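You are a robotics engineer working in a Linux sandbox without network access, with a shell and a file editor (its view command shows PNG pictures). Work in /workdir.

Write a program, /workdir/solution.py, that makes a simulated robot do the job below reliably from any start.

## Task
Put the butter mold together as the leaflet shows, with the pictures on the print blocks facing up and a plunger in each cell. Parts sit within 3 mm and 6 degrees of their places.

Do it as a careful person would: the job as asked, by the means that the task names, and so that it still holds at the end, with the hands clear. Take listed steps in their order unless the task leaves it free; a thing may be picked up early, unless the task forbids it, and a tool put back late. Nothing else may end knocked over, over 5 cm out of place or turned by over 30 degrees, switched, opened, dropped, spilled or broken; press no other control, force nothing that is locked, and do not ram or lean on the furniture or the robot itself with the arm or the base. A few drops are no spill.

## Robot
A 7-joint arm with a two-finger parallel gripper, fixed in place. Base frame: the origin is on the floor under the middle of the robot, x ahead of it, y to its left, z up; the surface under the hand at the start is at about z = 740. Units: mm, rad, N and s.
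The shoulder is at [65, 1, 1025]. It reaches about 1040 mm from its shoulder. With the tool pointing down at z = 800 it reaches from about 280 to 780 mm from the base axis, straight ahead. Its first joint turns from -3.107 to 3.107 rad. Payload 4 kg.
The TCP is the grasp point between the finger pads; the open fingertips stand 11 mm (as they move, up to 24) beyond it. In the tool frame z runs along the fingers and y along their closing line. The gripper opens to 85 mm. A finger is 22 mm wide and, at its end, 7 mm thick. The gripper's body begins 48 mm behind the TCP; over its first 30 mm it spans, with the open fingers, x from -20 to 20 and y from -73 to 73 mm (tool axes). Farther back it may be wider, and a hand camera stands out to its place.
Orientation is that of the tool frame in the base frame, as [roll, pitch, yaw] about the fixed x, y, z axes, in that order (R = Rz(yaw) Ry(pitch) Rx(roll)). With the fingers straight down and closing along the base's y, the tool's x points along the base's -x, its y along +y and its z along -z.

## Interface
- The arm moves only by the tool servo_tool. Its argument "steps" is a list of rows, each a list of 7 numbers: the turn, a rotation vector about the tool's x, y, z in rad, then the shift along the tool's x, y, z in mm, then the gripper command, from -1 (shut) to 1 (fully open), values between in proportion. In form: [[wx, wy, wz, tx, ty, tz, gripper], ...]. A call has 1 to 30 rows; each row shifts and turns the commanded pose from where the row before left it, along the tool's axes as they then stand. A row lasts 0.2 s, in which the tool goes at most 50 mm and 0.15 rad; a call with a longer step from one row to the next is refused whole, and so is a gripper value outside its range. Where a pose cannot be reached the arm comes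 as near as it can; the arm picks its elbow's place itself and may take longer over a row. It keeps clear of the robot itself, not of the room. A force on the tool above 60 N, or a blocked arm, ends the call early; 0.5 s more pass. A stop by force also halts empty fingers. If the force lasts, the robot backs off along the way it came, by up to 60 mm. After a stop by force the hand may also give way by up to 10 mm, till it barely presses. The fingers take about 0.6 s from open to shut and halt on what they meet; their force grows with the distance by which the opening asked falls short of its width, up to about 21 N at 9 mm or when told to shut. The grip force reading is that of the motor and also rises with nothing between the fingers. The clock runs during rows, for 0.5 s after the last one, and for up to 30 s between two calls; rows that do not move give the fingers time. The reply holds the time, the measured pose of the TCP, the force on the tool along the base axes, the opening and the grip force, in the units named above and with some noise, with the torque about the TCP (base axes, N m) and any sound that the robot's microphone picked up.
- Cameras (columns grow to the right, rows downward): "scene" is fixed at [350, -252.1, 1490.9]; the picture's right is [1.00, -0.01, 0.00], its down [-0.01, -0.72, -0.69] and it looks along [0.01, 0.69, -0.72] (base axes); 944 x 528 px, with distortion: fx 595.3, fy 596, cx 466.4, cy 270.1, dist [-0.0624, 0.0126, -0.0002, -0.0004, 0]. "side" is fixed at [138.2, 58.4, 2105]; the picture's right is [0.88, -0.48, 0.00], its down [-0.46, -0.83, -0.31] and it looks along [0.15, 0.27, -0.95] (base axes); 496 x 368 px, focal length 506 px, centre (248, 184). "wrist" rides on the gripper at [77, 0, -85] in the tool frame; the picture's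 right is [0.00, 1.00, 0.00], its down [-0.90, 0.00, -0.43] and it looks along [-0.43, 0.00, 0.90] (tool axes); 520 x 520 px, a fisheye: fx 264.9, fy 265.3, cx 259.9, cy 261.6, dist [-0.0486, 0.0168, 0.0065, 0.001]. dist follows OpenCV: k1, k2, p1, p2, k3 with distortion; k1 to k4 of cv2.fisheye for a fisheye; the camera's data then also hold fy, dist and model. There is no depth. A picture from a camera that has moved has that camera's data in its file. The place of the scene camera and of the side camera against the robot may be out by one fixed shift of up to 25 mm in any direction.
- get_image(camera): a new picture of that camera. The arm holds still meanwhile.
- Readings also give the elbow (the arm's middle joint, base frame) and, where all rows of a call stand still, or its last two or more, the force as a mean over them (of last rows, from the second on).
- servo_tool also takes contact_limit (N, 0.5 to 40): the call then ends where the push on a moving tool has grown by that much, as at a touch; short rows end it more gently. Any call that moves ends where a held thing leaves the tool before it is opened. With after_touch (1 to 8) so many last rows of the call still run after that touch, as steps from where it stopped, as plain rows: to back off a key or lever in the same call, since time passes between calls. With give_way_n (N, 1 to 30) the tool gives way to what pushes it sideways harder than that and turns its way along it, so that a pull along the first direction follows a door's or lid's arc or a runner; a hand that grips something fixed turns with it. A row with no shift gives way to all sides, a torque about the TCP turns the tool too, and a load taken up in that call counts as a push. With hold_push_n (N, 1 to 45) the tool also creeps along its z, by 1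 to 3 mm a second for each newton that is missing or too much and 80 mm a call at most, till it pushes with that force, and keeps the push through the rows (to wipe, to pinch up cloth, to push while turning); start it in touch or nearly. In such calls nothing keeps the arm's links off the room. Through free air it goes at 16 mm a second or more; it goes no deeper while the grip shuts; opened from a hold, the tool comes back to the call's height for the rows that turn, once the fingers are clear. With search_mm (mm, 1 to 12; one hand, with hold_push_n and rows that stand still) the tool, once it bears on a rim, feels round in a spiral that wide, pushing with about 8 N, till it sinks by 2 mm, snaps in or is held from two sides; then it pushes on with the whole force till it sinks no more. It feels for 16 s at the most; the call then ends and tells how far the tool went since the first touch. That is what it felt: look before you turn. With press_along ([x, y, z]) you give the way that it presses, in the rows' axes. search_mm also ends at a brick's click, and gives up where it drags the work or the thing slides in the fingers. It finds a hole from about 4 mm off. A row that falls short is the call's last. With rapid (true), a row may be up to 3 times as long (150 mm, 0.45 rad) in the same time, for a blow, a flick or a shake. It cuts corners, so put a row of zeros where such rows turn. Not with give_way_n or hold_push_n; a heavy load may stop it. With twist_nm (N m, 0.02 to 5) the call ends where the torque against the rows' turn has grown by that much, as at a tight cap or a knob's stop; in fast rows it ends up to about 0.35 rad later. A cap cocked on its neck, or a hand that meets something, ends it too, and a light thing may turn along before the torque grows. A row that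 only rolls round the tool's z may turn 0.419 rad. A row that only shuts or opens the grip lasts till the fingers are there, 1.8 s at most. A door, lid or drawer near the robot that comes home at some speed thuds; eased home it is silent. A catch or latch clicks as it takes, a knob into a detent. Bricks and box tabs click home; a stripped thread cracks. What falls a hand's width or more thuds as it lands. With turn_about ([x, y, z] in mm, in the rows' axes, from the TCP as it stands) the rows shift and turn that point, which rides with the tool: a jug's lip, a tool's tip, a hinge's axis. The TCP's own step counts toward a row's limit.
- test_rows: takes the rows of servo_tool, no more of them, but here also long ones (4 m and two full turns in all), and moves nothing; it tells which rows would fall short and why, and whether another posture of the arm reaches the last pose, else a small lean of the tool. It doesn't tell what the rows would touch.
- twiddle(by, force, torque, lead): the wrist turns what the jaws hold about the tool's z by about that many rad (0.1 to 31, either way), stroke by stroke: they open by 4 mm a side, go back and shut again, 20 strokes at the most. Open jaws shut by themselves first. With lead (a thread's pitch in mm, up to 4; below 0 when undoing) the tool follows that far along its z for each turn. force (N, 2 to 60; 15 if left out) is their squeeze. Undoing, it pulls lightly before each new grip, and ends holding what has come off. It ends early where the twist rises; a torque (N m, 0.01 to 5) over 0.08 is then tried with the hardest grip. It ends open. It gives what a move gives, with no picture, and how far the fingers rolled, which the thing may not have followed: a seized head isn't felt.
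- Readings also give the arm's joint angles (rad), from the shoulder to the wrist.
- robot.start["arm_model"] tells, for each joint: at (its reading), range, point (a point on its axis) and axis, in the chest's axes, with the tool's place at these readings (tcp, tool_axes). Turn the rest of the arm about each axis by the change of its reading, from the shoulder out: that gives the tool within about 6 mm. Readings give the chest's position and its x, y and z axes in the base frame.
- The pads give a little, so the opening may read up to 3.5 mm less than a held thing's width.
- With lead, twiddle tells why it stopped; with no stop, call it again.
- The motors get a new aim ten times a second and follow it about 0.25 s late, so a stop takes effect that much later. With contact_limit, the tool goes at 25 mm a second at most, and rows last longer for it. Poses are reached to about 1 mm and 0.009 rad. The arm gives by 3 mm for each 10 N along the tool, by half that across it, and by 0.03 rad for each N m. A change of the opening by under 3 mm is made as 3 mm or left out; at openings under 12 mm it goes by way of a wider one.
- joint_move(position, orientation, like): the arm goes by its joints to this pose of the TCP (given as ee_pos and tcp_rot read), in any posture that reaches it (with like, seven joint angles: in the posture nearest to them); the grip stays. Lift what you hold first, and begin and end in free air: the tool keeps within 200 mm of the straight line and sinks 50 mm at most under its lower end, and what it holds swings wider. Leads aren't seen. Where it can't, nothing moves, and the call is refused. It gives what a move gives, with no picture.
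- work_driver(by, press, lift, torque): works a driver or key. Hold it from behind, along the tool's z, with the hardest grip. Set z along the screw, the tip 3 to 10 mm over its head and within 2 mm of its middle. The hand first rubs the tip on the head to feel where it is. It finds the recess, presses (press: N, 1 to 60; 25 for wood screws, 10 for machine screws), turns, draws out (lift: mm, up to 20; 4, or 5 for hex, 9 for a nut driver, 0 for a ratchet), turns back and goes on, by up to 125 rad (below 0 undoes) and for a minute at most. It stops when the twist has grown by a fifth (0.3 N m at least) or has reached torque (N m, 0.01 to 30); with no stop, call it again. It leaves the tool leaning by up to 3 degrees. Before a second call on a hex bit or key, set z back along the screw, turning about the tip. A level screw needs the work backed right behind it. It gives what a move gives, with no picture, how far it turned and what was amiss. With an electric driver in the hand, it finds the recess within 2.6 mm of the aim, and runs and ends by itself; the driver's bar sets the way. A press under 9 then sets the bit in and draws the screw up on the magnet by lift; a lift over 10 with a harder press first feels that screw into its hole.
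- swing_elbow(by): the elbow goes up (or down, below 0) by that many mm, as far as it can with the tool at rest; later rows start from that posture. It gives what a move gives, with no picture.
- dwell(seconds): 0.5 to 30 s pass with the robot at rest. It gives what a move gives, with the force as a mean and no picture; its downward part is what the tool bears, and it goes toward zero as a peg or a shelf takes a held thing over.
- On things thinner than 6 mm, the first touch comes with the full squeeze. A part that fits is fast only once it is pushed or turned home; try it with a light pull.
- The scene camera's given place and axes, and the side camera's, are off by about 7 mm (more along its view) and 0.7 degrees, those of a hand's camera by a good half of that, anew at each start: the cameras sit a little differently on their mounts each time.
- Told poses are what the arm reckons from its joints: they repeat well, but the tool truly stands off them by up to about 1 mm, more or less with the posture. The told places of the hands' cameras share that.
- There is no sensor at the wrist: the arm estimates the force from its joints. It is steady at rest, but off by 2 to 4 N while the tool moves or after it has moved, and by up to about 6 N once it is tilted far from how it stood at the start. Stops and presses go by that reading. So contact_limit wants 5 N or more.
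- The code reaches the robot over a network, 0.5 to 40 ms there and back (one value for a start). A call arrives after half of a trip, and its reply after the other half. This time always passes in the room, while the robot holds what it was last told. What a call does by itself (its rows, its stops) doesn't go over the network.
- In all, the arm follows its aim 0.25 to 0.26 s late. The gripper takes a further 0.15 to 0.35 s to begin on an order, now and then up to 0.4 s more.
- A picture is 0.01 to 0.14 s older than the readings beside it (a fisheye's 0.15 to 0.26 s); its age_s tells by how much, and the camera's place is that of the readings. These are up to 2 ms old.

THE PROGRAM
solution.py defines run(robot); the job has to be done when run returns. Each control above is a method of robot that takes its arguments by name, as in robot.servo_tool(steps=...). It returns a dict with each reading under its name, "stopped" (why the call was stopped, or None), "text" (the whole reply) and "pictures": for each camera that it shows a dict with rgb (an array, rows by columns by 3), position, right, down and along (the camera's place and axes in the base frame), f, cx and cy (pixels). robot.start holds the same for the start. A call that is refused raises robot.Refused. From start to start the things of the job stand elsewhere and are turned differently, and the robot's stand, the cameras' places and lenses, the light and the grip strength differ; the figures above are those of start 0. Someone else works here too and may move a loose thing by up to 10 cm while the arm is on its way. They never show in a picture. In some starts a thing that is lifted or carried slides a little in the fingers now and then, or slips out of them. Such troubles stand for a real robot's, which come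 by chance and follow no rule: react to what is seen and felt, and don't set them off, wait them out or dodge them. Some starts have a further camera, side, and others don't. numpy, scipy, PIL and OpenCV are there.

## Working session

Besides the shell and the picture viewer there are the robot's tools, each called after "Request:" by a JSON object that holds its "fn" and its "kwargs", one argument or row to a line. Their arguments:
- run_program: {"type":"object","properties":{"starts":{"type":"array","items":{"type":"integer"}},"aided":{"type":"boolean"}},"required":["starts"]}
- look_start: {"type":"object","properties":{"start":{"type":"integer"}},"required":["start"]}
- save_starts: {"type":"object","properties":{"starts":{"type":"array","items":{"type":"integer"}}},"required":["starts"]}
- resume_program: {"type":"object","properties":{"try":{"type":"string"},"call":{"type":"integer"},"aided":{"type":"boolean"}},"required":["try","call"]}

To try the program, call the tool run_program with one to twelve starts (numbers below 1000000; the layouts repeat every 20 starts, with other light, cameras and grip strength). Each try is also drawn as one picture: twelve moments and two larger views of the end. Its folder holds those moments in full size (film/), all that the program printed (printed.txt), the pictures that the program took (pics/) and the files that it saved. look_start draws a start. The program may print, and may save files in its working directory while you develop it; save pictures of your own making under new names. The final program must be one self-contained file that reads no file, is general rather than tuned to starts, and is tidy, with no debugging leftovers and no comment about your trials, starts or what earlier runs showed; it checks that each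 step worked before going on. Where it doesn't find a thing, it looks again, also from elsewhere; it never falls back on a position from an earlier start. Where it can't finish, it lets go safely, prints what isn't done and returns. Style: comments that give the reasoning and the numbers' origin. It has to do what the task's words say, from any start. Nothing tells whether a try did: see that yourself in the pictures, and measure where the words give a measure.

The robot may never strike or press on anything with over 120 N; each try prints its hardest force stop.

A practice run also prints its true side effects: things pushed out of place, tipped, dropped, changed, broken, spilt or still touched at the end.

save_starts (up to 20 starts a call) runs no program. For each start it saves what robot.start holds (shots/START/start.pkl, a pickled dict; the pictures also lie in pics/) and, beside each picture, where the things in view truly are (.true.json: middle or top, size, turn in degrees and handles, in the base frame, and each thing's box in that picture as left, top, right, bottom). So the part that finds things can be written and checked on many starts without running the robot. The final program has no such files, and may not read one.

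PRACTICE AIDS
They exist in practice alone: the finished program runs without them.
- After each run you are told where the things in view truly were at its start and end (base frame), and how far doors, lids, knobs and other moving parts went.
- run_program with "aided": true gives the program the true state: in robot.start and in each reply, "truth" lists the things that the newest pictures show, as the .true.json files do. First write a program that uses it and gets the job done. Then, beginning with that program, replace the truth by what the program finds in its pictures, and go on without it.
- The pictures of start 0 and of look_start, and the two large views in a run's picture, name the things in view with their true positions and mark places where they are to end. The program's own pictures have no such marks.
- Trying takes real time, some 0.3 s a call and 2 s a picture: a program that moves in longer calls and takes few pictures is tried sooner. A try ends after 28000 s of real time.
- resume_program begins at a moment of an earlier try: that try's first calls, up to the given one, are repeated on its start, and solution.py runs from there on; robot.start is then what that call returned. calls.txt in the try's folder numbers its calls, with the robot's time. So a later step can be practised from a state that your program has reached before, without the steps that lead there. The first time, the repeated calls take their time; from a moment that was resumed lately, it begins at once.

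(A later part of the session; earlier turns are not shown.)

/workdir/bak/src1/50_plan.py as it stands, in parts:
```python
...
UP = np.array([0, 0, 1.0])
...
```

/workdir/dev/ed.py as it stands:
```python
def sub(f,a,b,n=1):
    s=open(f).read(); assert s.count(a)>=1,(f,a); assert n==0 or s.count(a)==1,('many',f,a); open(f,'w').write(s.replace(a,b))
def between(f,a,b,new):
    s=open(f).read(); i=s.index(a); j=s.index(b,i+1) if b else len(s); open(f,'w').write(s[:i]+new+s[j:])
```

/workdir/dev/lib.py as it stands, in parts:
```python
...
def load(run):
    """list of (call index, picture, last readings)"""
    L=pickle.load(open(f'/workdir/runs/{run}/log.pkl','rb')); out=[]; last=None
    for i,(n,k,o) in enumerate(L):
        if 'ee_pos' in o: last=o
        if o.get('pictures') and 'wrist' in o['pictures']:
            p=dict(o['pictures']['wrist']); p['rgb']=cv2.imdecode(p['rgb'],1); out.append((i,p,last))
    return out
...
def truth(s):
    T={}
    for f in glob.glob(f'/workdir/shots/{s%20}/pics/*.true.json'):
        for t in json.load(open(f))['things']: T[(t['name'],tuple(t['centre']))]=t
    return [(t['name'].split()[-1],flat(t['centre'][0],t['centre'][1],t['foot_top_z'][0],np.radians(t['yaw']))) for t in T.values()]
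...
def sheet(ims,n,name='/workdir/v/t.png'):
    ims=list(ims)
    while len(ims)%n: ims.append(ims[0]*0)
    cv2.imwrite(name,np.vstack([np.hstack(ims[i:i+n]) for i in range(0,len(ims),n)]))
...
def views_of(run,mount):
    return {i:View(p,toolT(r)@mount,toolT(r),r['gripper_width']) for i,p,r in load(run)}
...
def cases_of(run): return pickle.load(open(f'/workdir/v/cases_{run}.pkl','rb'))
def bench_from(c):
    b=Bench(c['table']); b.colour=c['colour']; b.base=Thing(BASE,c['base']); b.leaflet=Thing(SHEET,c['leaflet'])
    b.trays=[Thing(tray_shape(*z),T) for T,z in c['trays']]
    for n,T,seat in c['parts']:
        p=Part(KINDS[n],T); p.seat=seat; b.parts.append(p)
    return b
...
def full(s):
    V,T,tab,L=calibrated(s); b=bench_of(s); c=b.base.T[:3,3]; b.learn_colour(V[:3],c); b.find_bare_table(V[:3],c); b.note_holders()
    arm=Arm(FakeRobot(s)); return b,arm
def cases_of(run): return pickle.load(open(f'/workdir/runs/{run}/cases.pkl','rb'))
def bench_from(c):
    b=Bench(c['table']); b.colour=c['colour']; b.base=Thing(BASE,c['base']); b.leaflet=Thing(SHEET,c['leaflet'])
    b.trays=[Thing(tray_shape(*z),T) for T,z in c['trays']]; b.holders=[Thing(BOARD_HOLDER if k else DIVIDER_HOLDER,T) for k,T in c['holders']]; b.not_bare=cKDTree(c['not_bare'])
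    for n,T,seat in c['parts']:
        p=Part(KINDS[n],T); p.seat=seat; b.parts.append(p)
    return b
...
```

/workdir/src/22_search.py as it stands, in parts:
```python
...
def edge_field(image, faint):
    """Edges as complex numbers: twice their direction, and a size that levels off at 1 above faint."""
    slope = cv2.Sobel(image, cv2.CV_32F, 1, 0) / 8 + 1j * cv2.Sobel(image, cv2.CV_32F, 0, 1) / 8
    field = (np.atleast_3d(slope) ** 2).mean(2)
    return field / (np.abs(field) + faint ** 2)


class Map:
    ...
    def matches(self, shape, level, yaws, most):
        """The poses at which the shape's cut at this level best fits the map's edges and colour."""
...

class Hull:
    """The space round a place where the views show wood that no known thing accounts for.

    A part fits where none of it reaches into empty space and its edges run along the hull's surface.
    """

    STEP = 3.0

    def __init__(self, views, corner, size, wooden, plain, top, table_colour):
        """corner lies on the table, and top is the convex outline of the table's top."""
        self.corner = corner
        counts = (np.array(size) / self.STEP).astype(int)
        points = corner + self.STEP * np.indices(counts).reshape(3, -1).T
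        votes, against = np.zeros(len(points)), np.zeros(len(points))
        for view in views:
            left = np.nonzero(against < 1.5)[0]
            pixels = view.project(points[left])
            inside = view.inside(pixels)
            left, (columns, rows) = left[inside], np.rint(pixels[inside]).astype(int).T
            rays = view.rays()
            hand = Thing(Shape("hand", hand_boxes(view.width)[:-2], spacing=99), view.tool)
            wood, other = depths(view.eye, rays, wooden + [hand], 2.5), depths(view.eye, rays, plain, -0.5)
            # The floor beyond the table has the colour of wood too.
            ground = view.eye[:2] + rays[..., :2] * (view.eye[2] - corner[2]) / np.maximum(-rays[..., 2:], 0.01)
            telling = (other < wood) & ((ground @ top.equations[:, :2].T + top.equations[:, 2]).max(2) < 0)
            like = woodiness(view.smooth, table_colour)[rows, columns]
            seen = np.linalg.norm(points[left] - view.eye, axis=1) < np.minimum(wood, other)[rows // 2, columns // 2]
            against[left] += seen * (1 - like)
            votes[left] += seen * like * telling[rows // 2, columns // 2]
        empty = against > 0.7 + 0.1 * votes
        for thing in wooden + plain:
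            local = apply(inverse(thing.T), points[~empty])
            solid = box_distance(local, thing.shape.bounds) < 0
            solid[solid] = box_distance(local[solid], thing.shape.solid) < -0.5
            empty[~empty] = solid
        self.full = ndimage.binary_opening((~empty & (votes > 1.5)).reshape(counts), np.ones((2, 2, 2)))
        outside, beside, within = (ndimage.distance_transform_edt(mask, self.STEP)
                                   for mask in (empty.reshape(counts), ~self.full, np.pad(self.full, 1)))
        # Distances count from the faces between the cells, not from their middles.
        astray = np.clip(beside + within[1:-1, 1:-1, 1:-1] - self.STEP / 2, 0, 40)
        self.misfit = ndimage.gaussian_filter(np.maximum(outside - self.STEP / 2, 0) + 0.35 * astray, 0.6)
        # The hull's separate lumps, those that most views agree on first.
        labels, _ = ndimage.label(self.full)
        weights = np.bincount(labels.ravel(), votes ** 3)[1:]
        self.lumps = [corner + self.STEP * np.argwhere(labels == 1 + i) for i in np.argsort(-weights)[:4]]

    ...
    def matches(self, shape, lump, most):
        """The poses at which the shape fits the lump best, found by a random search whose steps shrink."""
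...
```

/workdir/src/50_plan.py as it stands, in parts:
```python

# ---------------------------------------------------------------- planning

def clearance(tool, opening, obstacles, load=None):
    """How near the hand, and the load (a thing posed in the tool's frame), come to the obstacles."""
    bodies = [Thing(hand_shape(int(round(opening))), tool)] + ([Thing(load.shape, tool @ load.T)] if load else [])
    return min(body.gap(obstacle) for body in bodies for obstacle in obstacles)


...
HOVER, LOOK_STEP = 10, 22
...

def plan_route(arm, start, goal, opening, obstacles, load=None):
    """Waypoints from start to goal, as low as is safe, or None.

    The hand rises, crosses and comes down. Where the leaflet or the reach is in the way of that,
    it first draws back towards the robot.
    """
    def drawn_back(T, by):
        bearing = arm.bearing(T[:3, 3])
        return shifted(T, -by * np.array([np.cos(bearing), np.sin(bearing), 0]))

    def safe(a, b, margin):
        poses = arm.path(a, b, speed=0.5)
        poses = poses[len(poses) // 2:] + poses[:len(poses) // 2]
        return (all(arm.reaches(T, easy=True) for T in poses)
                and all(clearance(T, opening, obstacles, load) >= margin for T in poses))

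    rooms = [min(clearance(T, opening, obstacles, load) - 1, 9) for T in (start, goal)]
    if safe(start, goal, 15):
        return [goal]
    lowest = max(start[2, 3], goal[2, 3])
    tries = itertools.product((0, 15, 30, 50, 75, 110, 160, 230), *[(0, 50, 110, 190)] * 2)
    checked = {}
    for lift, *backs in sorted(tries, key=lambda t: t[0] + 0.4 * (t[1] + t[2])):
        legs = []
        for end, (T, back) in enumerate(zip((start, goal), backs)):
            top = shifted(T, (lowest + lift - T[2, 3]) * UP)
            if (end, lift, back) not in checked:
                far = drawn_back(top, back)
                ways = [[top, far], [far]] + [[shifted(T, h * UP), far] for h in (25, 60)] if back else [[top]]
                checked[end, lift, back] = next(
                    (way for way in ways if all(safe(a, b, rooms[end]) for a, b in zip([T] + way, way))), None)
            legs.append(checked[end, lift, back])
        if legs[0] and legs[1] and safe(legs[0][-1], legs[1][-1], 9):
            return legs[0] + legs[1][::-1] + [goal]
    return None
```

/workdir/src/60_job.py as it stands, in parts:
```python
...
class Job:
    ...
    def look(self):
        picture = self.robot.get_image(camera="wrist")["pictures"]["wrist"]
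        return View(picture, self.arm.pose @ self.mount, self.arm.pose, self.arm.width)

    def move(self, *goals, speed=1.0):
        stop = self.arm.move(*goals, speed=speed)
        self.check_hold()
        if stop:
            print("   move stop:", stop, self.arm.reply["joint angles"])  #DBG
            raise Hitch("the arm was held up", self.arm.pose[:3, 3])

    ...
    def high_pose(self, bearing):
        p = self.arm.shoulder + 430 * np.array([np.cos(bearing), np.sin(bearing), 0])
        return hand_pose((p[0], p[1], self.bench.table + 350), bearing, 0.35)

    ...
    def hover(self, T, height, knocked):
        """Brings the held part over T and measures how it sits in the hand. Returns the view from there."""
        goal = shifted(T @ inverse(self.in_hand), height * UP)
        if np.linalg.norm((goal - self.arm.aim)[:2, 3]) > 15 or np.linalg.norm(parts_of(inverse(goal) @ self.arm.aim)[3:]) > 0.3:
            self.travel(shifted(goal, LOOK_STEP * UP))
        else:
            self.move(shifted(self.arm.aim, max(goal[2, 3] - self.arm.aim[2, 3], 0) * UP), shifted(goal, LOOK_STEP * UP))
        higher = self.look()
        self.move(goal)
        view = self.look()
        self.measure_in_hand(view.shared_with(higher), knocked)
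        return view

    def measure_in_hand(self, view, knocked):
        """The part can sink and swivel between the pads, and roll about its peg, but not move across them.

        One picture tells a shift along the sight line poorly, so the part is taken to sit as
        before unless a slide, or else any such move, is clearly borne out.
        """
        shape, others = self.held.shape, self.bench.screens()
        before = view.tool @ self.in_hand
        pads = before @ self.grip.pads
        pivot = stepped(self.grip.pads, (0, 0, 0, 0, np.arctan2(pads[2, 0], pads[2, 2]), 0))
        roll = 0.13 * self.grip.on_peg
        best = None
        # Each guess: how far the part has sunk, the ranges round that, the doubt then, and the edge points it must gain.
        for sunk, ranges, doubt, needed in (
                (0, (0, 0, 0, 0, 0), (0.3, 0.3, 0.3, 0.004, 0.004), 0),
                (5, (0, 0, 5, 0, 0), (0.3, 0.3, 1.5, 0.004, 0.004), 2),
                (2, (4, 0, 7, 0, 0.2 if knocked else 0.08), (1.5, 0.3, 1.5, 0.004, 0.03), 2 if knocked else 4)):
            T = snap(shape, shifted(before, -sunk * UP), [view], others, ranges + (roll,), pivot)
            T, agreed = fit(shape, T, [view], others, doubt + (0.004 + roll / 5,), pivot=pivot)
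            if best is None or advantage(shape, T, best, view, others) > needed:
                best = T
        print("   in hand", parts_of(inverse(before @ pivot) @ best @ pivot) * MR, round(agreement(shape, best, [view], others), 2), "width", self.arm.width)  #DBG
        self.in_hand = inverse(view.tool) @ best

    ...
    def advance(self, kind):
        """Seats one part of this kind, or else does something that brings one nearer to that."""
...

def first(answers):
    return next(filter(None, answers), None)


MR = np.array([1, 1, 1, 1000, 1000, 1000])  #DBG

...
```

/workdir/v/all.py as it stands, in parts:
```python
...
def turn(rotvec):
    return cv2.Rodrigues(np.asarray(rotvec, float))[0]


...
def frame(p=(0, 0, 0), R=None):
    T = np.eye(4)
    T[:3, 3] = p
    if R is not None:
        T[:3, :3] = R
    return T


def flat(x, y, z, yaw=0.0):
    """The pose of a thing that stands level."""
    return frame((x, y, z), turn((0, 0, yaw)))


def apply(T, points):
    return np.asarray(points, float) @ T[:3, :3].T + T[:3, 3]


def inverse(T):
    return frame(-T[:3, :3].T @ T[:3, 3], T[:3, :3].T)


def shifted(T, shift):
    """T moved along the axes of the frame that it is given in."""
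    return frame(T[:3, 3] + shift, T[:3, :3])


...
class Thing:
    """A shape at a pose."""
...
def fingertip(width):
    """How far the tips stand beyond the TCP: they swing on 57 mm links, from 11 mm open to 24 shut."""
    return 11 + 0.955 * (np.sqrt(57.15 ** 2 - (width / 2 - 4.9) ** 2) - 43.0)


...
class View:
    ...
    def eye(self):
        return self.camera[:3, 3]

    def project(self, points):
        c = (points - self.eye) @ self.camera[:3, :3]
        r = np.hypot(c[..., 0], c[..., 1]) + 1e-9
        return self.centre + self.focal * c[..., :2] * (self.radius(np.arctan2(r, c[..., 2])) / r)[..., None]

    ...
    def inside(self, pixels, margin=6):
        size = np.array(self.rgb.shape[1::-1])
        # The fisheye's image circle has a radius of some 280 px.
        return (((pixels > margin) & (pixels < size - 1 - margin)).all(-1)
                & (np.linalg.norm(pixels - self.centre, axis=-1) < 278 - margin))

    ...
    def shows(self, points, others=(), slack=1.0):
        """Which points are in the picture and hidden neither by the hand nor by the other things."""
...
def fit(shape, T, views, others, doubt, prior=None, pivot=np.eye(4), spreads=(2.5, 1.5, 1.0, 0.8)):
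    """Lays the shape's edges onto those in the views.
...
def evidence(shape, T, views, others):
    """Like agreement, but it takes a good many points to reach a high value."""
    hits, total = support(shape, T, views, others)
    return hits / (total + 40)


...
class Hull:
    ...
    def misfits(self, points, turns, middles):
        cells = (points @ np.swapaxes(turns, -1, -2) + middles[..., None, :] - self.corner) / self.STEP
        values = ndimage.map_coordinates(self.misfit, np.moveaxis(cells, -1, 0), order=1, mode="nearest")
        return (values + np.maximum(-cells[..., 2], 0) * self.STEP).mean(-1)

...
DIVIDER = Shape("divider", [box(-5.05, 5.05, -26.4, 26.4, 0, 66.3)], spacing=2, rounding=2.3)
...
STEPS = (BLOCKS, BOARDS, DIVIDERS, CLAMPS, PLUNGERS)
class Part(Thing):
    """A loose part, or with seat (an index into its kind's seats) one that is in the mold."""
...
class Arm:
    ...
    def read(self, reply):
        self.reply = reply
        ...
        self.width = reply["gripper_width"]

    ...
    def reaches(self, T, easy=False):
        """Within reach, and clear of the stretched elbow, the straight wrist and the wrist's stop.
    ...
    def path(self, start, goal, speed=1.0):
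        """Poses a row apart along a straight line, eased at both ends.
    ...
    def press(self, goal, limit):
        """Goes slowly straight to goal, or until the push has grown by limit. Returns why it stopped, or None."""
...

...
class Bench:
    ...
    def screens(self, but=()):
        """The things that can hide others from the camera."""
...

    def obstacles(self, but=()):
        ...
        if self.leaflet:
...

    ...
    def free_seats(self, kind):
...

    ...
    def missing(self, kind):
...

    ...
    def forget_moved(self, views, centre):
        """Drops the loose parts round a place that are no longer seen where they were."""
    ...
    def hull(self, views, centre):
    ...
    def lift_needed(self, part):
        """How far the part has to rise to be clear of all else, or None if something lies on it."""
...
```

```bash
cd /workdir && python3 - <<'EOF'
exec(open('dev/ed.py').read())
f='src/50_plan.py'
between(f,"def plan_route(",None,'''def plan_route(arm, start, goal, opening, obstacles, load=None):
    """Waypoints from start to goal, or None.

    A held part may slide down by as much as it reaches between the fingers, and still has to pass
    over everything. Only at the end of the arm's reach will less room do.
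    """
    held = min(fingertip(opening) - apply(load.T, load.shape.skin)[:, 2].min(), 28) if load else 0
    return first(lowest_route(arm, start, goal, opening, obstacles, load, sag) for sag in sorted({held, held / 2, 0})[::-1])


def lowest_route(arm, start, goal, opening, obstacles, load, sag):
    """The lowest route on which hand and load would be safe even if they hung lower by sag, or None.

    The hand rises, crosses and comes down. Where the leaflet or the reach is in the way of that,
    it first draws back towards the robot.
    """
    def drawn_back(T, by):
        bearing = arm.bearing(T[:3, 3])
        return shifted(T, -by * np.array([np.cos(bearing), np.sin(bearing), 0]))

    def safe(a, b, margin):
        poses = arm.path(a, b, speed=0.5)
        poses = poses[len(poses) // 2:] + poses[:len(poses) // 2]
        sags = {0} if np.allclose(a[:2], b[:2]) else {0, sag}
        return (all(arm.reaches(T, easy=True) for T in poses)
                and all(clearance(shifted(T, -down * UP), opening, obstacles, load) >= margin
                        for down in sorted(sags)[::-1] for T in poses))

    rooms = [min(clearance(T, opening, obstacles, load) - 1, 9) for T in (start, goal)]
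    if safe(start, goal, 15):
        return [goal]
    lowest = max(start[2, 3], goal[2, 3])
    tries = itertools.product((0, 15, 30, 50, 75, 110, 160, 230), *[(0, 50, 110, 190)] * 2)
    checked = {}
    for lift, *backs in sorted(tries, key=lambda t: t[0] + 0.4 * (t[1] + t[2])):
        legs = []
        for end, (T, back) in enumerate(zip((start, goal), backs)):
            top = shifted(T, (lowest + lift - T[2, 3]) * UP)
            if (end, lift, back) not in checked:
                far = drawn_back(top, back)
                ways = [[top, far], [far]] + [[shifted(T, h * UP), far] for h in (25, 60)] if back else [[top]]
                checked[end, lift, back] = next(
                    (way for way in ways if all(safe(a, b, rooms[end]) for a, b in zip([T] + way, way))), None)
            legs.append(checked[end, lift, back])
        if legs[0] and legs[1] and safe(legs[0][-1], legs[1][-1], 9):
            return legs[0] + legs[1][::-1] + [goal]
    return None
''')
sub(f,'''# ---------------------------------------------------------------- planning

''','''# ---------------------------------------------------------------- planning

def first(answers):
    return next(filter(None, answers), None)


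''')
f='src/60_job.py'
sub(f,'''def first(answers):
    return next(filter(None, answers), None)


''','')
sub(f,'''        higher = self.look()
        self.move(goal)
        view = self.look()
''','''        higher = self.look()
        # The part may have slid down since it was taken, so the hand feels its way.
        self.arm.press(goal, 8)
        self.move()
        view = self.look()
''')
sub(f,'''                (5, (0, 0, 5, 0, 0), (0.3, 0.3, 1.5, 0.004, 0.004), 2),
''','''                (5, (0, 0, 5, 0, 0), (0.3, 0.3, 1.5, 0.004, 0.004), 2),
                (17, (0, 0, 7, 0, 0), (0.3, 0.3, 1.5, 0.004, 0.004), 6),
''')
EOF
cat > dev/t_route.py <<'EOF'
"""Plans whole jobs offline; prints the sag that each loaded route keeps and the planning time."""
exec(open('/workdir/dev/lib.py').read())
import time,io,contextlib
REC=type('R',(),{'log':[]})
class J(Job):
    def __init__(s,b,arm): s.bench,s.arm,s.held=b,arm,None; s.steps=[]
    def transfer(s,part,grip,goal):
        b=s.bench; h=b.lift_needed(part) or 30; b.parts.remove(part); load=Thing(part.shape,inverse(grip.tool))
        rise=HOVER+22+(0 if goal.seat is None else part.kind.entry)
        a,z=shifted(part.T@grip.tool,h*UP),shifted(goal.T@grip.tool,rise*UP)
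        held=min(fingertip(grip.width) - apply(load.T, load.shape.skin)[:, 2].min(), 28)
        for sag in (held,held/2,0):
            r=lowest_route(s.arm,a,z,grip.width,b.obstacles(),load,sag)
            if r: break
        top=max(apply(T@load.T,part.shape.skin)[:,2].min() for T in r)-b.table
        s.steps.append(f'{part.kind.name[:2]}{"" if sag==held else "!%.0f"%sag}:{top:.0f}'+('' if goal.seat is not None else 'spot'))
        p=Part(part.kind,goal.T); p.seat=goal.seat; b.parts.append(p); s.arm.aim=grip.drawn_back(goal.T)
    def drag(s,part,tool,shift): s.steps.append('drag'); part.T=shifted(part.T,shift)
for s in map(int,sys.argv[1:]):
    b,arm=full(s); j=J(b,arm); arm.aim=j.high_pose(arm.bearing(b.base.T[:3,3])); t=time.time()
    with contextlib.redirect_stdout(io.StringIO()):
        for kind in STEPS:
            while b.free_seats(kind): j.advance(kind)
    print(s,' '.join(j.steps),'%.0fs'%(time.time()-t),flush=True)
EOF
export OMP_NUM_THREADS=1 OPENBLAS_NUM_THREADS=1; (python3 dev/t_route.py 0 1 2 3 4 5 6 7 8 9 & python3 dev/t_route.py 10 11 12 13 14 15 16 17 18 19; wait) 2>&1 | sort -n
```

```text
0 bl:56 bl:56 bl:56 bl:56 bo:121 bo:121 di:123 di:123 di:123 di:123 di:123 cl:108 cl:123 pl:122 pl:137 pl:137 pl:122 21s
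1 bl:56 bl:71 bl:71 bl:71 bo:121 bo:121 di:123 di:123 di:123 di:123 di:123 cl:108 cl:123 pl:137 pl:137 pl:137 pl:137 17s
2 bl:56 bl:71 bl:71 bl:71 bo:121 bo:121 di:123 di:123 di:123 di:123 di:123 cl:123 cl:108 pl:137 pl:137 pl:137 pl:137 16s
3 bl:56 bl:71 bl:71 bl:71 bo:121 bo:121 di:123 di:123 di:123 di:123 di:123 cl:123 cl:108 pl:122 pl:122 pl:122 pl:137 18s
4 bl:56 bl:71 bl:71 bl:71 bo:121 bo:121 di:123 di:123 di:123 di:123 di:123 cl:108 cl:123 pl:137 pl:137 pl:122 pl:137 15s
5 bl:56 bl:71 bl:71 bl:192spot bl:71 bo:121 bo:121 di:123 di:123 di:123 di:123 di:123 cl:108 cl:123 pl:137 pl:122 pl:137 pl:137 44s
6 bl:56 bl:71 bl:71 bl:71 bo:121 bo:121 di:123 di:123 di:123 di:138 di:123 cl:123 cl:107spot cl:108 pl:122 pl:122 pl:137 pl:122 19s
7 bl:56 bl:56 bl:56 bl:82spot bl:71 bo:121 bo:121 di:123 di:123 di:123 di:123 di:138 cl:123 cl:123 pl:122 pl:122 pl:122 pl:122 13s
8 bl:56 bl:56 bl:56 bl:86 bo:121 bo:121 di:123 di:123 di:123 di:123 di:123 cl:123 cl:123 pl:122 pl:122 pl:122 pl:122 10s
9 bl:56 bl:71 bl:71 bl:71 bo:121 bo:121 di:123 di:123 di:123 di:123 di:123 cl:123 cl:108 pl:122 pl:137 pl:137 pl:137 10s
10 bl:56 bl:71 bl:71 bl:86 bo:121 bo:121 di:123 di:123 di:123 di:123 di:123 cl:108 cl:123 pl:137 pl:137 pl:137 pl:137 28s
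11 bl:56 bl:71 bl:56 bl:32spot bl:71 bo:121 bo:121 di:123 di:123 di:123 di:123 di:123 cl:108 cl:123 pl:122 pl:137 pl:122 pl:137 25s
12 bl:56 bl:56 bl:71 bl:71 bo:121 bo:121 di:123 di:123 di:123 di:123 di:123 cl:123 cl:108 pl:122 pl:122 pl:122 pl:137 19s
13 bl:56 bl:71 bl:71 bl:111spot bl:71 bo:121 bo:121 di:123 di:123 di:123 di:123 di:123 cl:108 cl:123 pl:137 pl:137 pl:137 pl:137 23s
14 bl:56 bl:56 bl:56 bl:47spot bl:71 bo:121 bo:121 di:123 di:123 di:123 di:138 di:123 cl:123 cl:108 pl:122 pl:122 pl:122 pl:122 21s
15 bl:56 bl:56 bl:56 bl:71 bo:121 bo:121 di:123 di:138 di:123 di:123 di:138 cl:108 cl:123 pl:137 pl:137 pl:137 pl:137 19s
16 bl:56 bl:56 bl:56 bl:71 bo:121 bo:121 di:123 di:123 di:123 di:138 di:123 cl:123 cl:123 pl:122 pl:122 pl:122 pl:122 12s
17 bl:56 bl:71 bl:56 bl:71 bo:121 bo:121 di:123 di:123 di:123 di:123 di:123 cl:108 cl:123 pl:137 pl:137 pl:137 pl:137 13s
18 bl:56 bl:56 bl:56 drag bl:56 bo:121 bo:121 di:123 di:138 di:123 di:123 di:138 cl:123 cl:108 pl:122 pl:122 pl:122 pl:122 16s
19 bl:56 bl:56 bl:71 bl:56 bo:121 bo:121 di:123 di:123 di:123 di:123 di:123 cl:123 cl:123 pl:122 pl:122 pl:122 pl:137 9s
```

```bash
cd /workdir && export OMP_NUM_THREADS=1 OPENBLAS_NUM_THREADS=1 && cat > /tmp/w.py <<'EOF'
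exec(open('/workdir/dev/lib.py').read())
import time
run=sys.argv[1]; c=cases_of(run)[int(sys.argv[2])]; V=views_of(run,c['mount']); views=[V[i] for i in c['views']]
b=bench_from(c); b.forget_moved(views,c['centre']); t=time.time()
h=b.hull(views,c['centre'])
near=ndimage.binary_dilation(h.full,iterations=1); cells=np.argwhere(near)
sub=np.array(list(itertools.product((-0.25,0.25),repeat=3)))
P=h.corner+h.STEP*(cells[:,None]+sub).reshape(-1,3)
hits=np.zeros(len(P)); seen=np.zeros(len(P)); ims=[]
for v in views:
    g=cv2.GaussianBlur(v.rgb,(0,0),1.0)
    e=cv2.Canny(g,14,28,L2gradient=True); d=cv2.distanceTransform(255-e,cv2.DIST_L2,5); ims.append(cv2.cvtColor(e,cv2.COLOR_GRAY2BGR))
    ok=v.shows(P,b.screens()); px=v.project(P); dd=ndimage.map_coordinates(d,px[:,::-1].T,order=1,mode='nearest')*np.linalg.norm(P-v.eye,axis=1)/v.focal[0]
    hits+=ok*np.exp(-0.5*(dd/1.3)**2); seen+=ok
sc=hits/(seen+1); print(time.time()-t,len(P),np.quantile(sc,[0.5,0.9,0.97,0.99,1]))
out=[]
for th in (0.45,0.55):
  Q=P[sc>th]; mid=P.mean(0)
  for a,bb in ((0,1),(0,2),(1,2)):
    im=np.zeros((520,520,3),np.uint8)
    for q in Q[np.argsort(Q[:,2])]: cv2.circle(im,(int(260+2.4*(q[a]-mid[a])),int(260-2.4*(q[bb]-mid[bb]))),1,tuple(int(x) for x in cv2.applyColorMap(np.uint8([[min(255,(q[2]-740)*3)]]),cv2.COLORMAP_JET)[0,0]),-1)
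    out.append(im)
sheet(out+ims[:1]+ims[2:3]+ims[4:5],3)
EOF
python3 /tmp/w.py 034_start80 1
```

```text
   forget divider [ 13.43 563.02 743.28] 121 1029
   forget divider [ 52.22 601.86 743.28] 116 1003
   forget divider [ 90.82 640.65 743.07] 151 903
   forget divider [130.36 679.9  743.28] 284 910
24.6135356426239 188584 [0.2  0.47 0.62 0.71 0.87]
```

View /workdir/v/t.png

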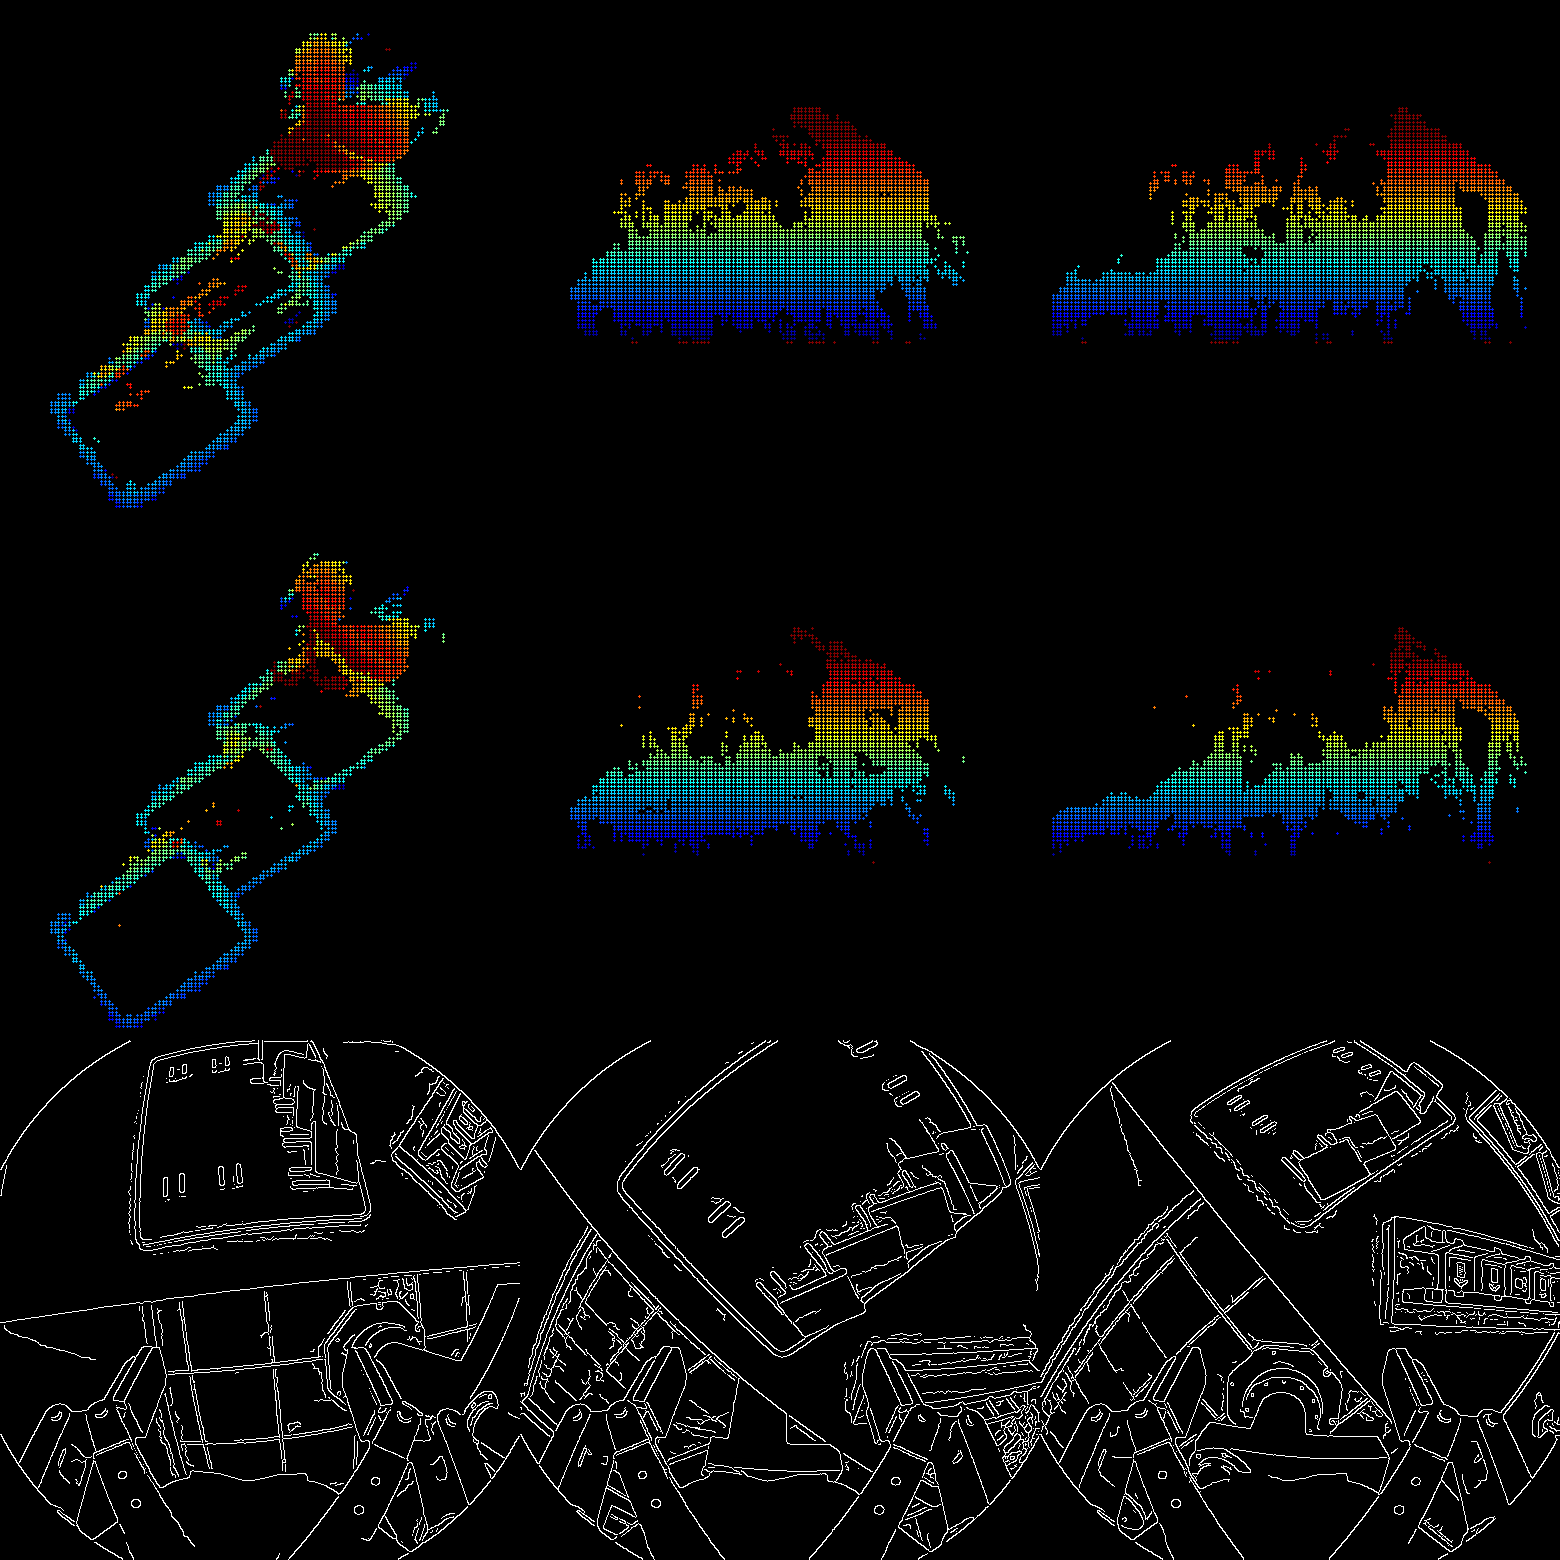

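```bash
cd /workdir && export OMP_NUM_THREADS=1 OPENBLAS_NUM_THREADS=1 && python3 - <<'EOF'
exec(open('dev/ed.py').read())
f='src/22_search.py'
sub(f,'''        votes, against = np.zeros(len(points)), np.zeros(len(points))
''','''        votes, against, sights = np.zeros(len(points)), np.zeros(len(points)), []
''')
sub(f,'''            seen = np.linalg.norm(points[left] - view.eye, axis=1) < np.minimum(wood, other)[rows // 2, columns // 2]
''','''            sights.append(np.minimum(wood, other))
            seen = np.linalg.norm(points[left] - view.eye, axis=1) < sights[-1][rows // 2, columns // 2]
''')
sub(f,'''        self.misfit = ndimage.gaussian_filter(np.maximum(outside - self.STEP / 2, 0) + 0.35 * astray, 0.6)
''','''        outside = np.maximum(outside - self.STEP / 2, 0)
        self.misfit = ndimage.gaussian_filter(outside + 0.35 * astray, 0.6)
        self.outside, self.astray = outside, astray  #DBG
        near = beside < 1.5 * self.STEP
        self.wire = np.zeros(counts)
        self.wire[near] = edge_share(points[near.ravel()], views, sights)
''')
sub(f,'''class Hull:''','''def edge_share(points, views, sights):
    """For each point, the share of views that show an edge there. sights holds how far each view sees."""
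    hits, planes, looks = 0, 0, 1
    for view, sight in zip(views, sights):
        pixels, way = view.project(points), points - view.eye
        columns, rows = np.clip(np.rint(pixels).astype(int), 0, np.array(view.rgb.shape[1::-1]) - 1).T
        seen = view.inside(pixels) & (np.linalg.norm(way, axis=1) < sight[rows // 2, columns // 2] + 4)
        field = edge_field(view.smooth, FAINT)
        field = cv2.GaussianBlur(field.real, (0, 0), BLUR) + 1j * cv2.GaussianBlur(field.imag, (0, 0), BLUR)
        size, angle = seen * np.abs(field[rows, columns]), np.angle(field[rows, columns]) / 2
        # The edge lies in a plane through the eye. A true edge lies in the planes of all views.
        normal = sum(trig(angle)[:, None] * np.stack([view.project(points + step)[:, axis] - pixels[:, axis] for step in np.eye(3)], 1)
                     for axis, trig in enumerate((np.cos, np.sin)))
        normal /= np.linalg.norm(normal, axis=1, keepdims=True)
        hits, looks = hits + size, looks + seen
        planes = planes + size[:, None, None] * normal[:, None] * normal[:, :, None]
    return np.maximum(hits - SKEW * np.linalg.eigvalsh(planes)[:, 0], 0) / looks


FAINT, BLUR, SKEW = 3, 1.0, 8


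class Hull:''')
EOF
cat > dev/t_wire.py <<'EOF'
exec(open('/workdir/dev/lib.py').read())
import time,io,contextlib
def variants(h):
    yield 'hull',h.misfit
    yield 'wire',ndimage.gaussian_filter(h.outside+6*(0.6-h.wire),0.5)
    yield 'wire2',ndimage.gaussian_filter(h.outside+10*(0.4-h.wire**2),0.5)
    yield 'mix',ndimage.gaussian_filter(h.outside+0.1*np.minimum(h.astray,9)+8*(0.4-h.wire**2),0.5)
for a in sys.argv[1:]:
    run,n=a.split(':'); c=cases_of(run)[int(n)]; V=views_of(run,c['mount']); views=[V[i] for i in c['views']]
    b=bench_from(c)
    with contextlib.redirect_stdout(io.StringIO()): b.forget_moved(views,c['centre'])
    h=b.hull(views,c['centre']); others=b.screens(); line=[]
    for name,m in list(variants(h)):
        h.misfit=m; ev=[]
        for kind in filter(b.missing,STEPS):
            for lump in h.lumps:
                for T in h.matches(kind.shape,lump,6):
                    T,_=fit(kind.shape,T,views,others,(4,4,4,.15,.15,.15),spreads=(5,4,3,2.5,2,1.5,1)); ev.append(evidence(kind.shape,T,views,others))
        line.append(name+' '+' '.join('%d'%(100*e) for e in ev[:8]))
    print(a,[k.name for k in STEPS if b.missing(k)],'|',' | '.join(line),flush=True)
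EOF
python3 - <<'EOF'
import glob,pickle
out=[]
for f in sorted(glob.glob('/workdir/runs/*/cases.pkl')):
    r=f.split('/')[-2]
    if r<'017': continue
    C=pickle.load(open(f,'rb'))
    out+=[f'{r}:{i}' for i,c in enumerate(C) if len(c['parts'])<17 and len(c.get('after',[]))==17]
print(' '.join(out))
EOF
python3 dev/t_wire.py 034_start80:1 & python3 dev/t_wire.py 034_start80:2; wait
```

```text
024_start44:0 024_start54:0 024_start54:1 032_start62:0 032_start62:1 033_start75:0 034_start79:0 034_start79:1 034_start79:3 034_start80:0 034_start81:0 034_start81:2 034_start81:4 034_start84:0
034_start80:2 ['divider'] | hull 18 14 15 17 17 15 | wire 12 16 15 14 16 13 | wire2 14 14 13 15 13 15 | mix 16 16 12 14 14 13
034_start80:1 ['divider'] | hull 17 11 18 15 11 17 | wire 14 12 15 16 11 12 | wire2 14 15 16 14 14 16 | mix 14 11 14 25 16 14
```

```bash
cd /workdir && export OMP_NUM_THREADS=1 OPENBLAS_NUM_THREADS=1 && cat > /tmp/w.py <<'EOF'
exec(open('/workdir/dev/lib.py').read())
import time
run=sys.argv[1]; c=cases_of(run)[int(sys.argv[2])]; V=views_of(run,c['mount']); views=[V[i] for i in c['views']]
b=bench_from(c); b.forget_moved(views,c['centre']); out=[]
for FAINT,BLUR,SKEW in ((3,1.0,8),(1.5,0.7,8),(1.5,0.7,20)):
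    h=b.hull(views,c['centre']); w=h.wire; i=np.argwhere(w>0); lo,hi=i.min(0),i.max(0)+1; w=w[lo[0]:hi[0],lo[1]:hi[1],lo[2]:hi[2]]
    print(np.quantile(w[w>0],[.5,.9,.99,1]))
    for ax in (2,0):
        im=np.zeros((75,75),np.uint8); m=np.uint8(np.clip(w.max(ax).T[::-1]*300,0,255))[:75,:75]; im[:m.shape[0],:m.shape[1]]=m
        out.append(cv2.resize(im,None,fx=6,fy=6,interpolation=cv2.INTER_NEAREST))
sheet(out[::2]+out[1::2],3)
EOF
python3 /tmp/w.py 034_start80 1 | grep -v forget
```

```text
[0.15 0.34 0.59 0.78]
[0.23 0.46 0.72 0.84]
[0.17 0.42 0.71 0.84]
```

View /workdir/v/t.png

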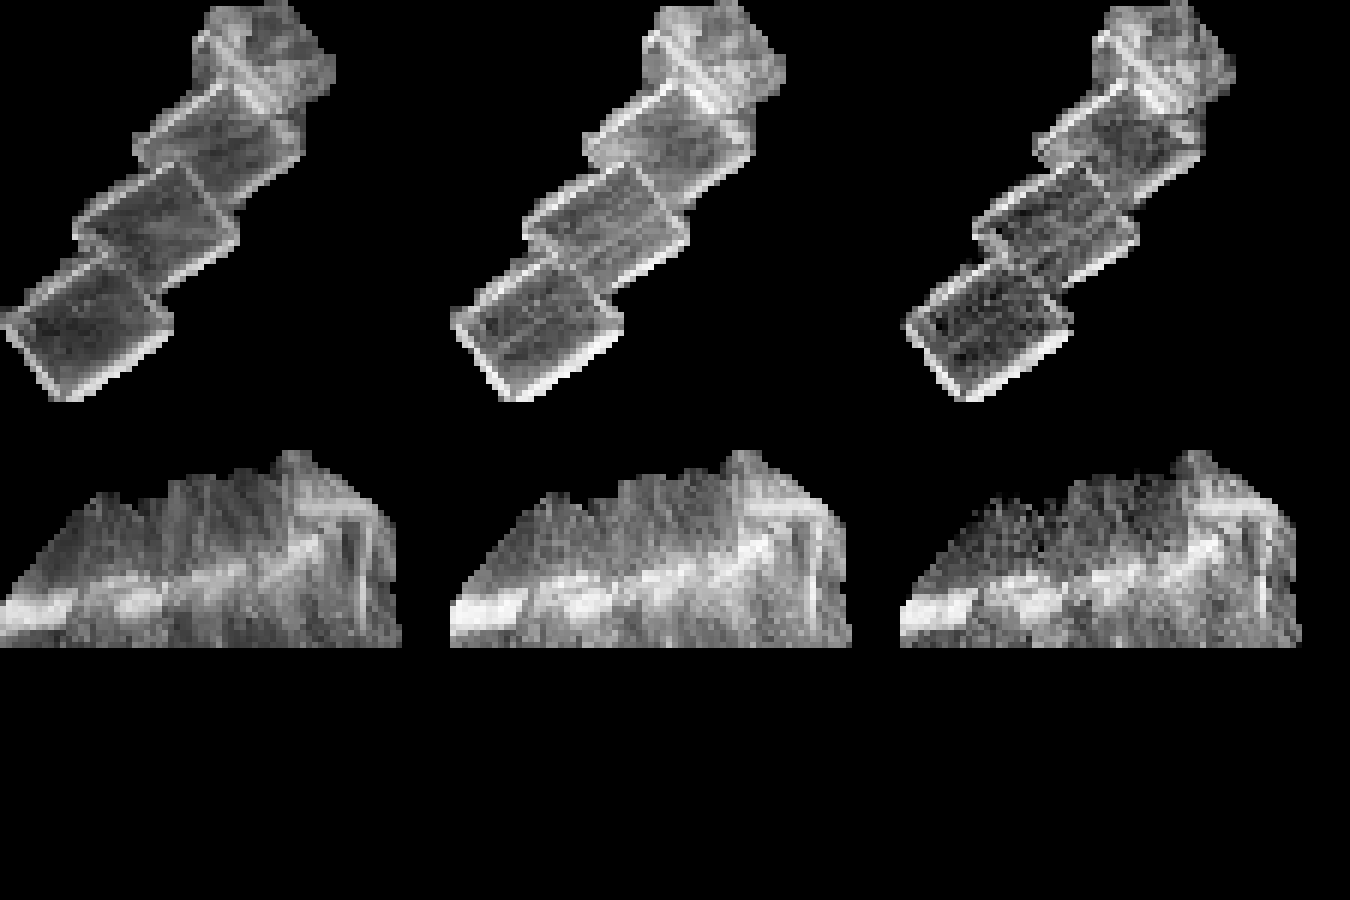

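```bash
cd /workdir && export OMP_NUM_THREADS=1 OPENBLAS_NUM_THREADS=1 && cat > /tmp/w.py <<'EOF'
exec(open('/workdir/dev/lib.py').read())
import time
run='034_start80'; c=cases_of(run)[1]; V=views_of(run,c['mount']); views=[V[i] for i in c['views']]
b=bench_from(c); b.forget_moved(views,c['centre']); out=[]
FAINT,BLUR,SKEW=2,0.8,12
h=b.hull(views,c['centre']); mid=DIVIDER.bounds[0].mean(0); others=b.screens(); truth=[]
for cen in ((54,557,760),(87,604,763),(120,645,770)):
    best=(0,None)
    for yaw in (0.5,0.62):
      for roll in (0.15,0.35,0.55):
        R=turn((0,0,yaw))@turn((roll,0,0))@turn((0,np.pi/2,0)); T=frame(cen-R@mid,R)
        T,_=fit(DIVIDER,T,views,others,(4,4,4,.15,.15,.15),spreads=(5,4,3,2.5,2,1.5,1)); e=evidence(DIVIDER,T,views,others)
        if e>best[0]: best=(e,T)
    print(cen,best[0],apply(best[1],mid),best[1][2,:3]); truth.append(best[1])
m=DIVIDER.skin.mean(0); pts=DIVIDER.skin-m
def val(T): return float(h.misfits(pts,T[None,:3,:3],apply(T,m)[None])[0])
for th in (0.45,0.55,0.65):
  for cap in (4,8):
    d=np.minimum(ndimage.distance_transform_edt(h.wire<th,3.0),cap)
    h.misfit=ndimage.gaussian_filter(h.outside+d*3/cap,0.5); F=h.matches(DIVIDER,h.lumps[0],6)
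    print(th,cap,'true',np.array([val(T) for T in truth]),'found',np.array([val(T) for T in F]),[np.rint(apply(T,mid)).astype(int).tolist() for T in F[:3]])
pickle.dump(truth,open('/tmp/truth80.pkl','wb'))
EOF
python3 /tmp/w.py | grep -v forget
```

```text
(54, 557, 760) 0.8672055427251733 [ 54.41 557.59 759.88] [-0.95  0.27  0.13]
(87, 604, 763) 0.705950991831972 [ 87.22 604.22 762.56] [-0.95  0.3   0.12]
(120, 645, 770) 0.5294117647058824 [119.24 645.44 772.16] [-0.93  0.22  0.28]
0.45 4 true [2.87 2.68 2.9 ] found [2.75 2.85 2.77 2.72 2.75 2.73] [[121, 656, 779], [118, 654, 784], [121, 654, 779]]
0.45 8 true [2.14 2.12 2.3 ] found [2.07 2.08 2.22 2.17 2.31 2.46] [[87, 604, 763], [119, 645, 768], [89, 604, 763]]
0.55 4 true [3.16 3.06 3.33] found [2.95 2.9  3.01 2.9  2.92 2.93] [[125, 647, 777], [119, 645, 776], [119, 653, 784]]
0.55 8 true [2.51 2.55 2.71] found [2.47 2.51 2.69 2.66 2.61 2.63] [[87, 604, 763], [120, 645, 771], [101, 624, 765]]
0.65 4 true [3.45 3.33 3.68] found [2.97 2.96 2.92 2.94 2.97 2.99] [[120, 658, 778], [123, 657, 778], [120, 642, 773]]
0.65 8 true [2.91 2.99 3.17] found [2.79 2.8  2.8  2.82 2.84 2.82] [[120, 640, 780], [123, 657, 787], [120, 644, 771]]
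```

```bash
cd /workdir && export OMP_NUM_THREADS=1 OPENBLAS_NUM_THREADS=1 && cat > /tmp/w.py <<'EOF'
exec(open('/workdir/dev/lib.py').read())
import time,io,contextlib
run='034_start80'; truth=pickle.load(open('/tmp/truth80.pkl','rb')); mid=DIVIDER.bounds[0].mean(0)
truth.append(flat(133,682,744,np.radians(45)))
def same(T,U): return cKDTree(apply(T,DIVIDER.skin)).query(apply(U,DIVIDER.skin))[0].max()<6
for n in map(int,sys.argv[1:]):
  c=cases_of(run)[n]; V=views_of(run,c['mount']); views=[V[i] for i in c['views']]; b=bench_from(c)
  with contextlib.redirect_stdout(io.StringIO()): b.forget_moved(views,c['centre'])
  for FAINT,BLUR,SKEW in ((2,0.8,12),(3,1.0,20)):
    h=b.hull(views,c['centre']); line=[]
    for q,cap,wo,ww in ((0.9,8,1,0),(0.9,12,0.3,0),(0.95,12,0.3,0),(0.9,12,0.3,3),(0.95,16,0.3,3),(0.97,16,0.3,3)):
        th=np.quantile(h.wire[h.full],q); d=np.minimum(ndimage.distance_transform_edt(h.wire<th,3.0),cap)
        h.misfit=ndimage.gaussian_filter(wo*h.outside+d*0.35+ww*(0.3-h.wire),0.5); F=h.matches(DIVIDER,h.lumps[0],6)
        line.append(''.join(next((str(i) for i,U in enumerate(truth) if same(T,U)),'-') for T in F))
    print(n,c['centre'].round(),FAINT,round(th,2),line,flush=True)
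EOF
python3 /tmp/w.py 1 & python3 /tmp/w.py 2 ; wait
```

```text
2 [ 53. 686. 739.] 2 0.51 ['1-----', '-0-1-1', '0--2--', '0--01-', '0-0-2-', '0--2--']
1 [ 13. 563. 776.] 2 0.47 ['1-----', '0-2---', '0-2---', '02-1--', '02----', '02---']
2 [ 53. 686. 739.] 3 0.41 ['---1--', '0--1--', '0----2', '00-1--', '0-----', '0-2---']
1 [ 13. 563. 776.] 3 0.37 ['-----1', '-01---', '02----', '20----', '02----', '02----']
```

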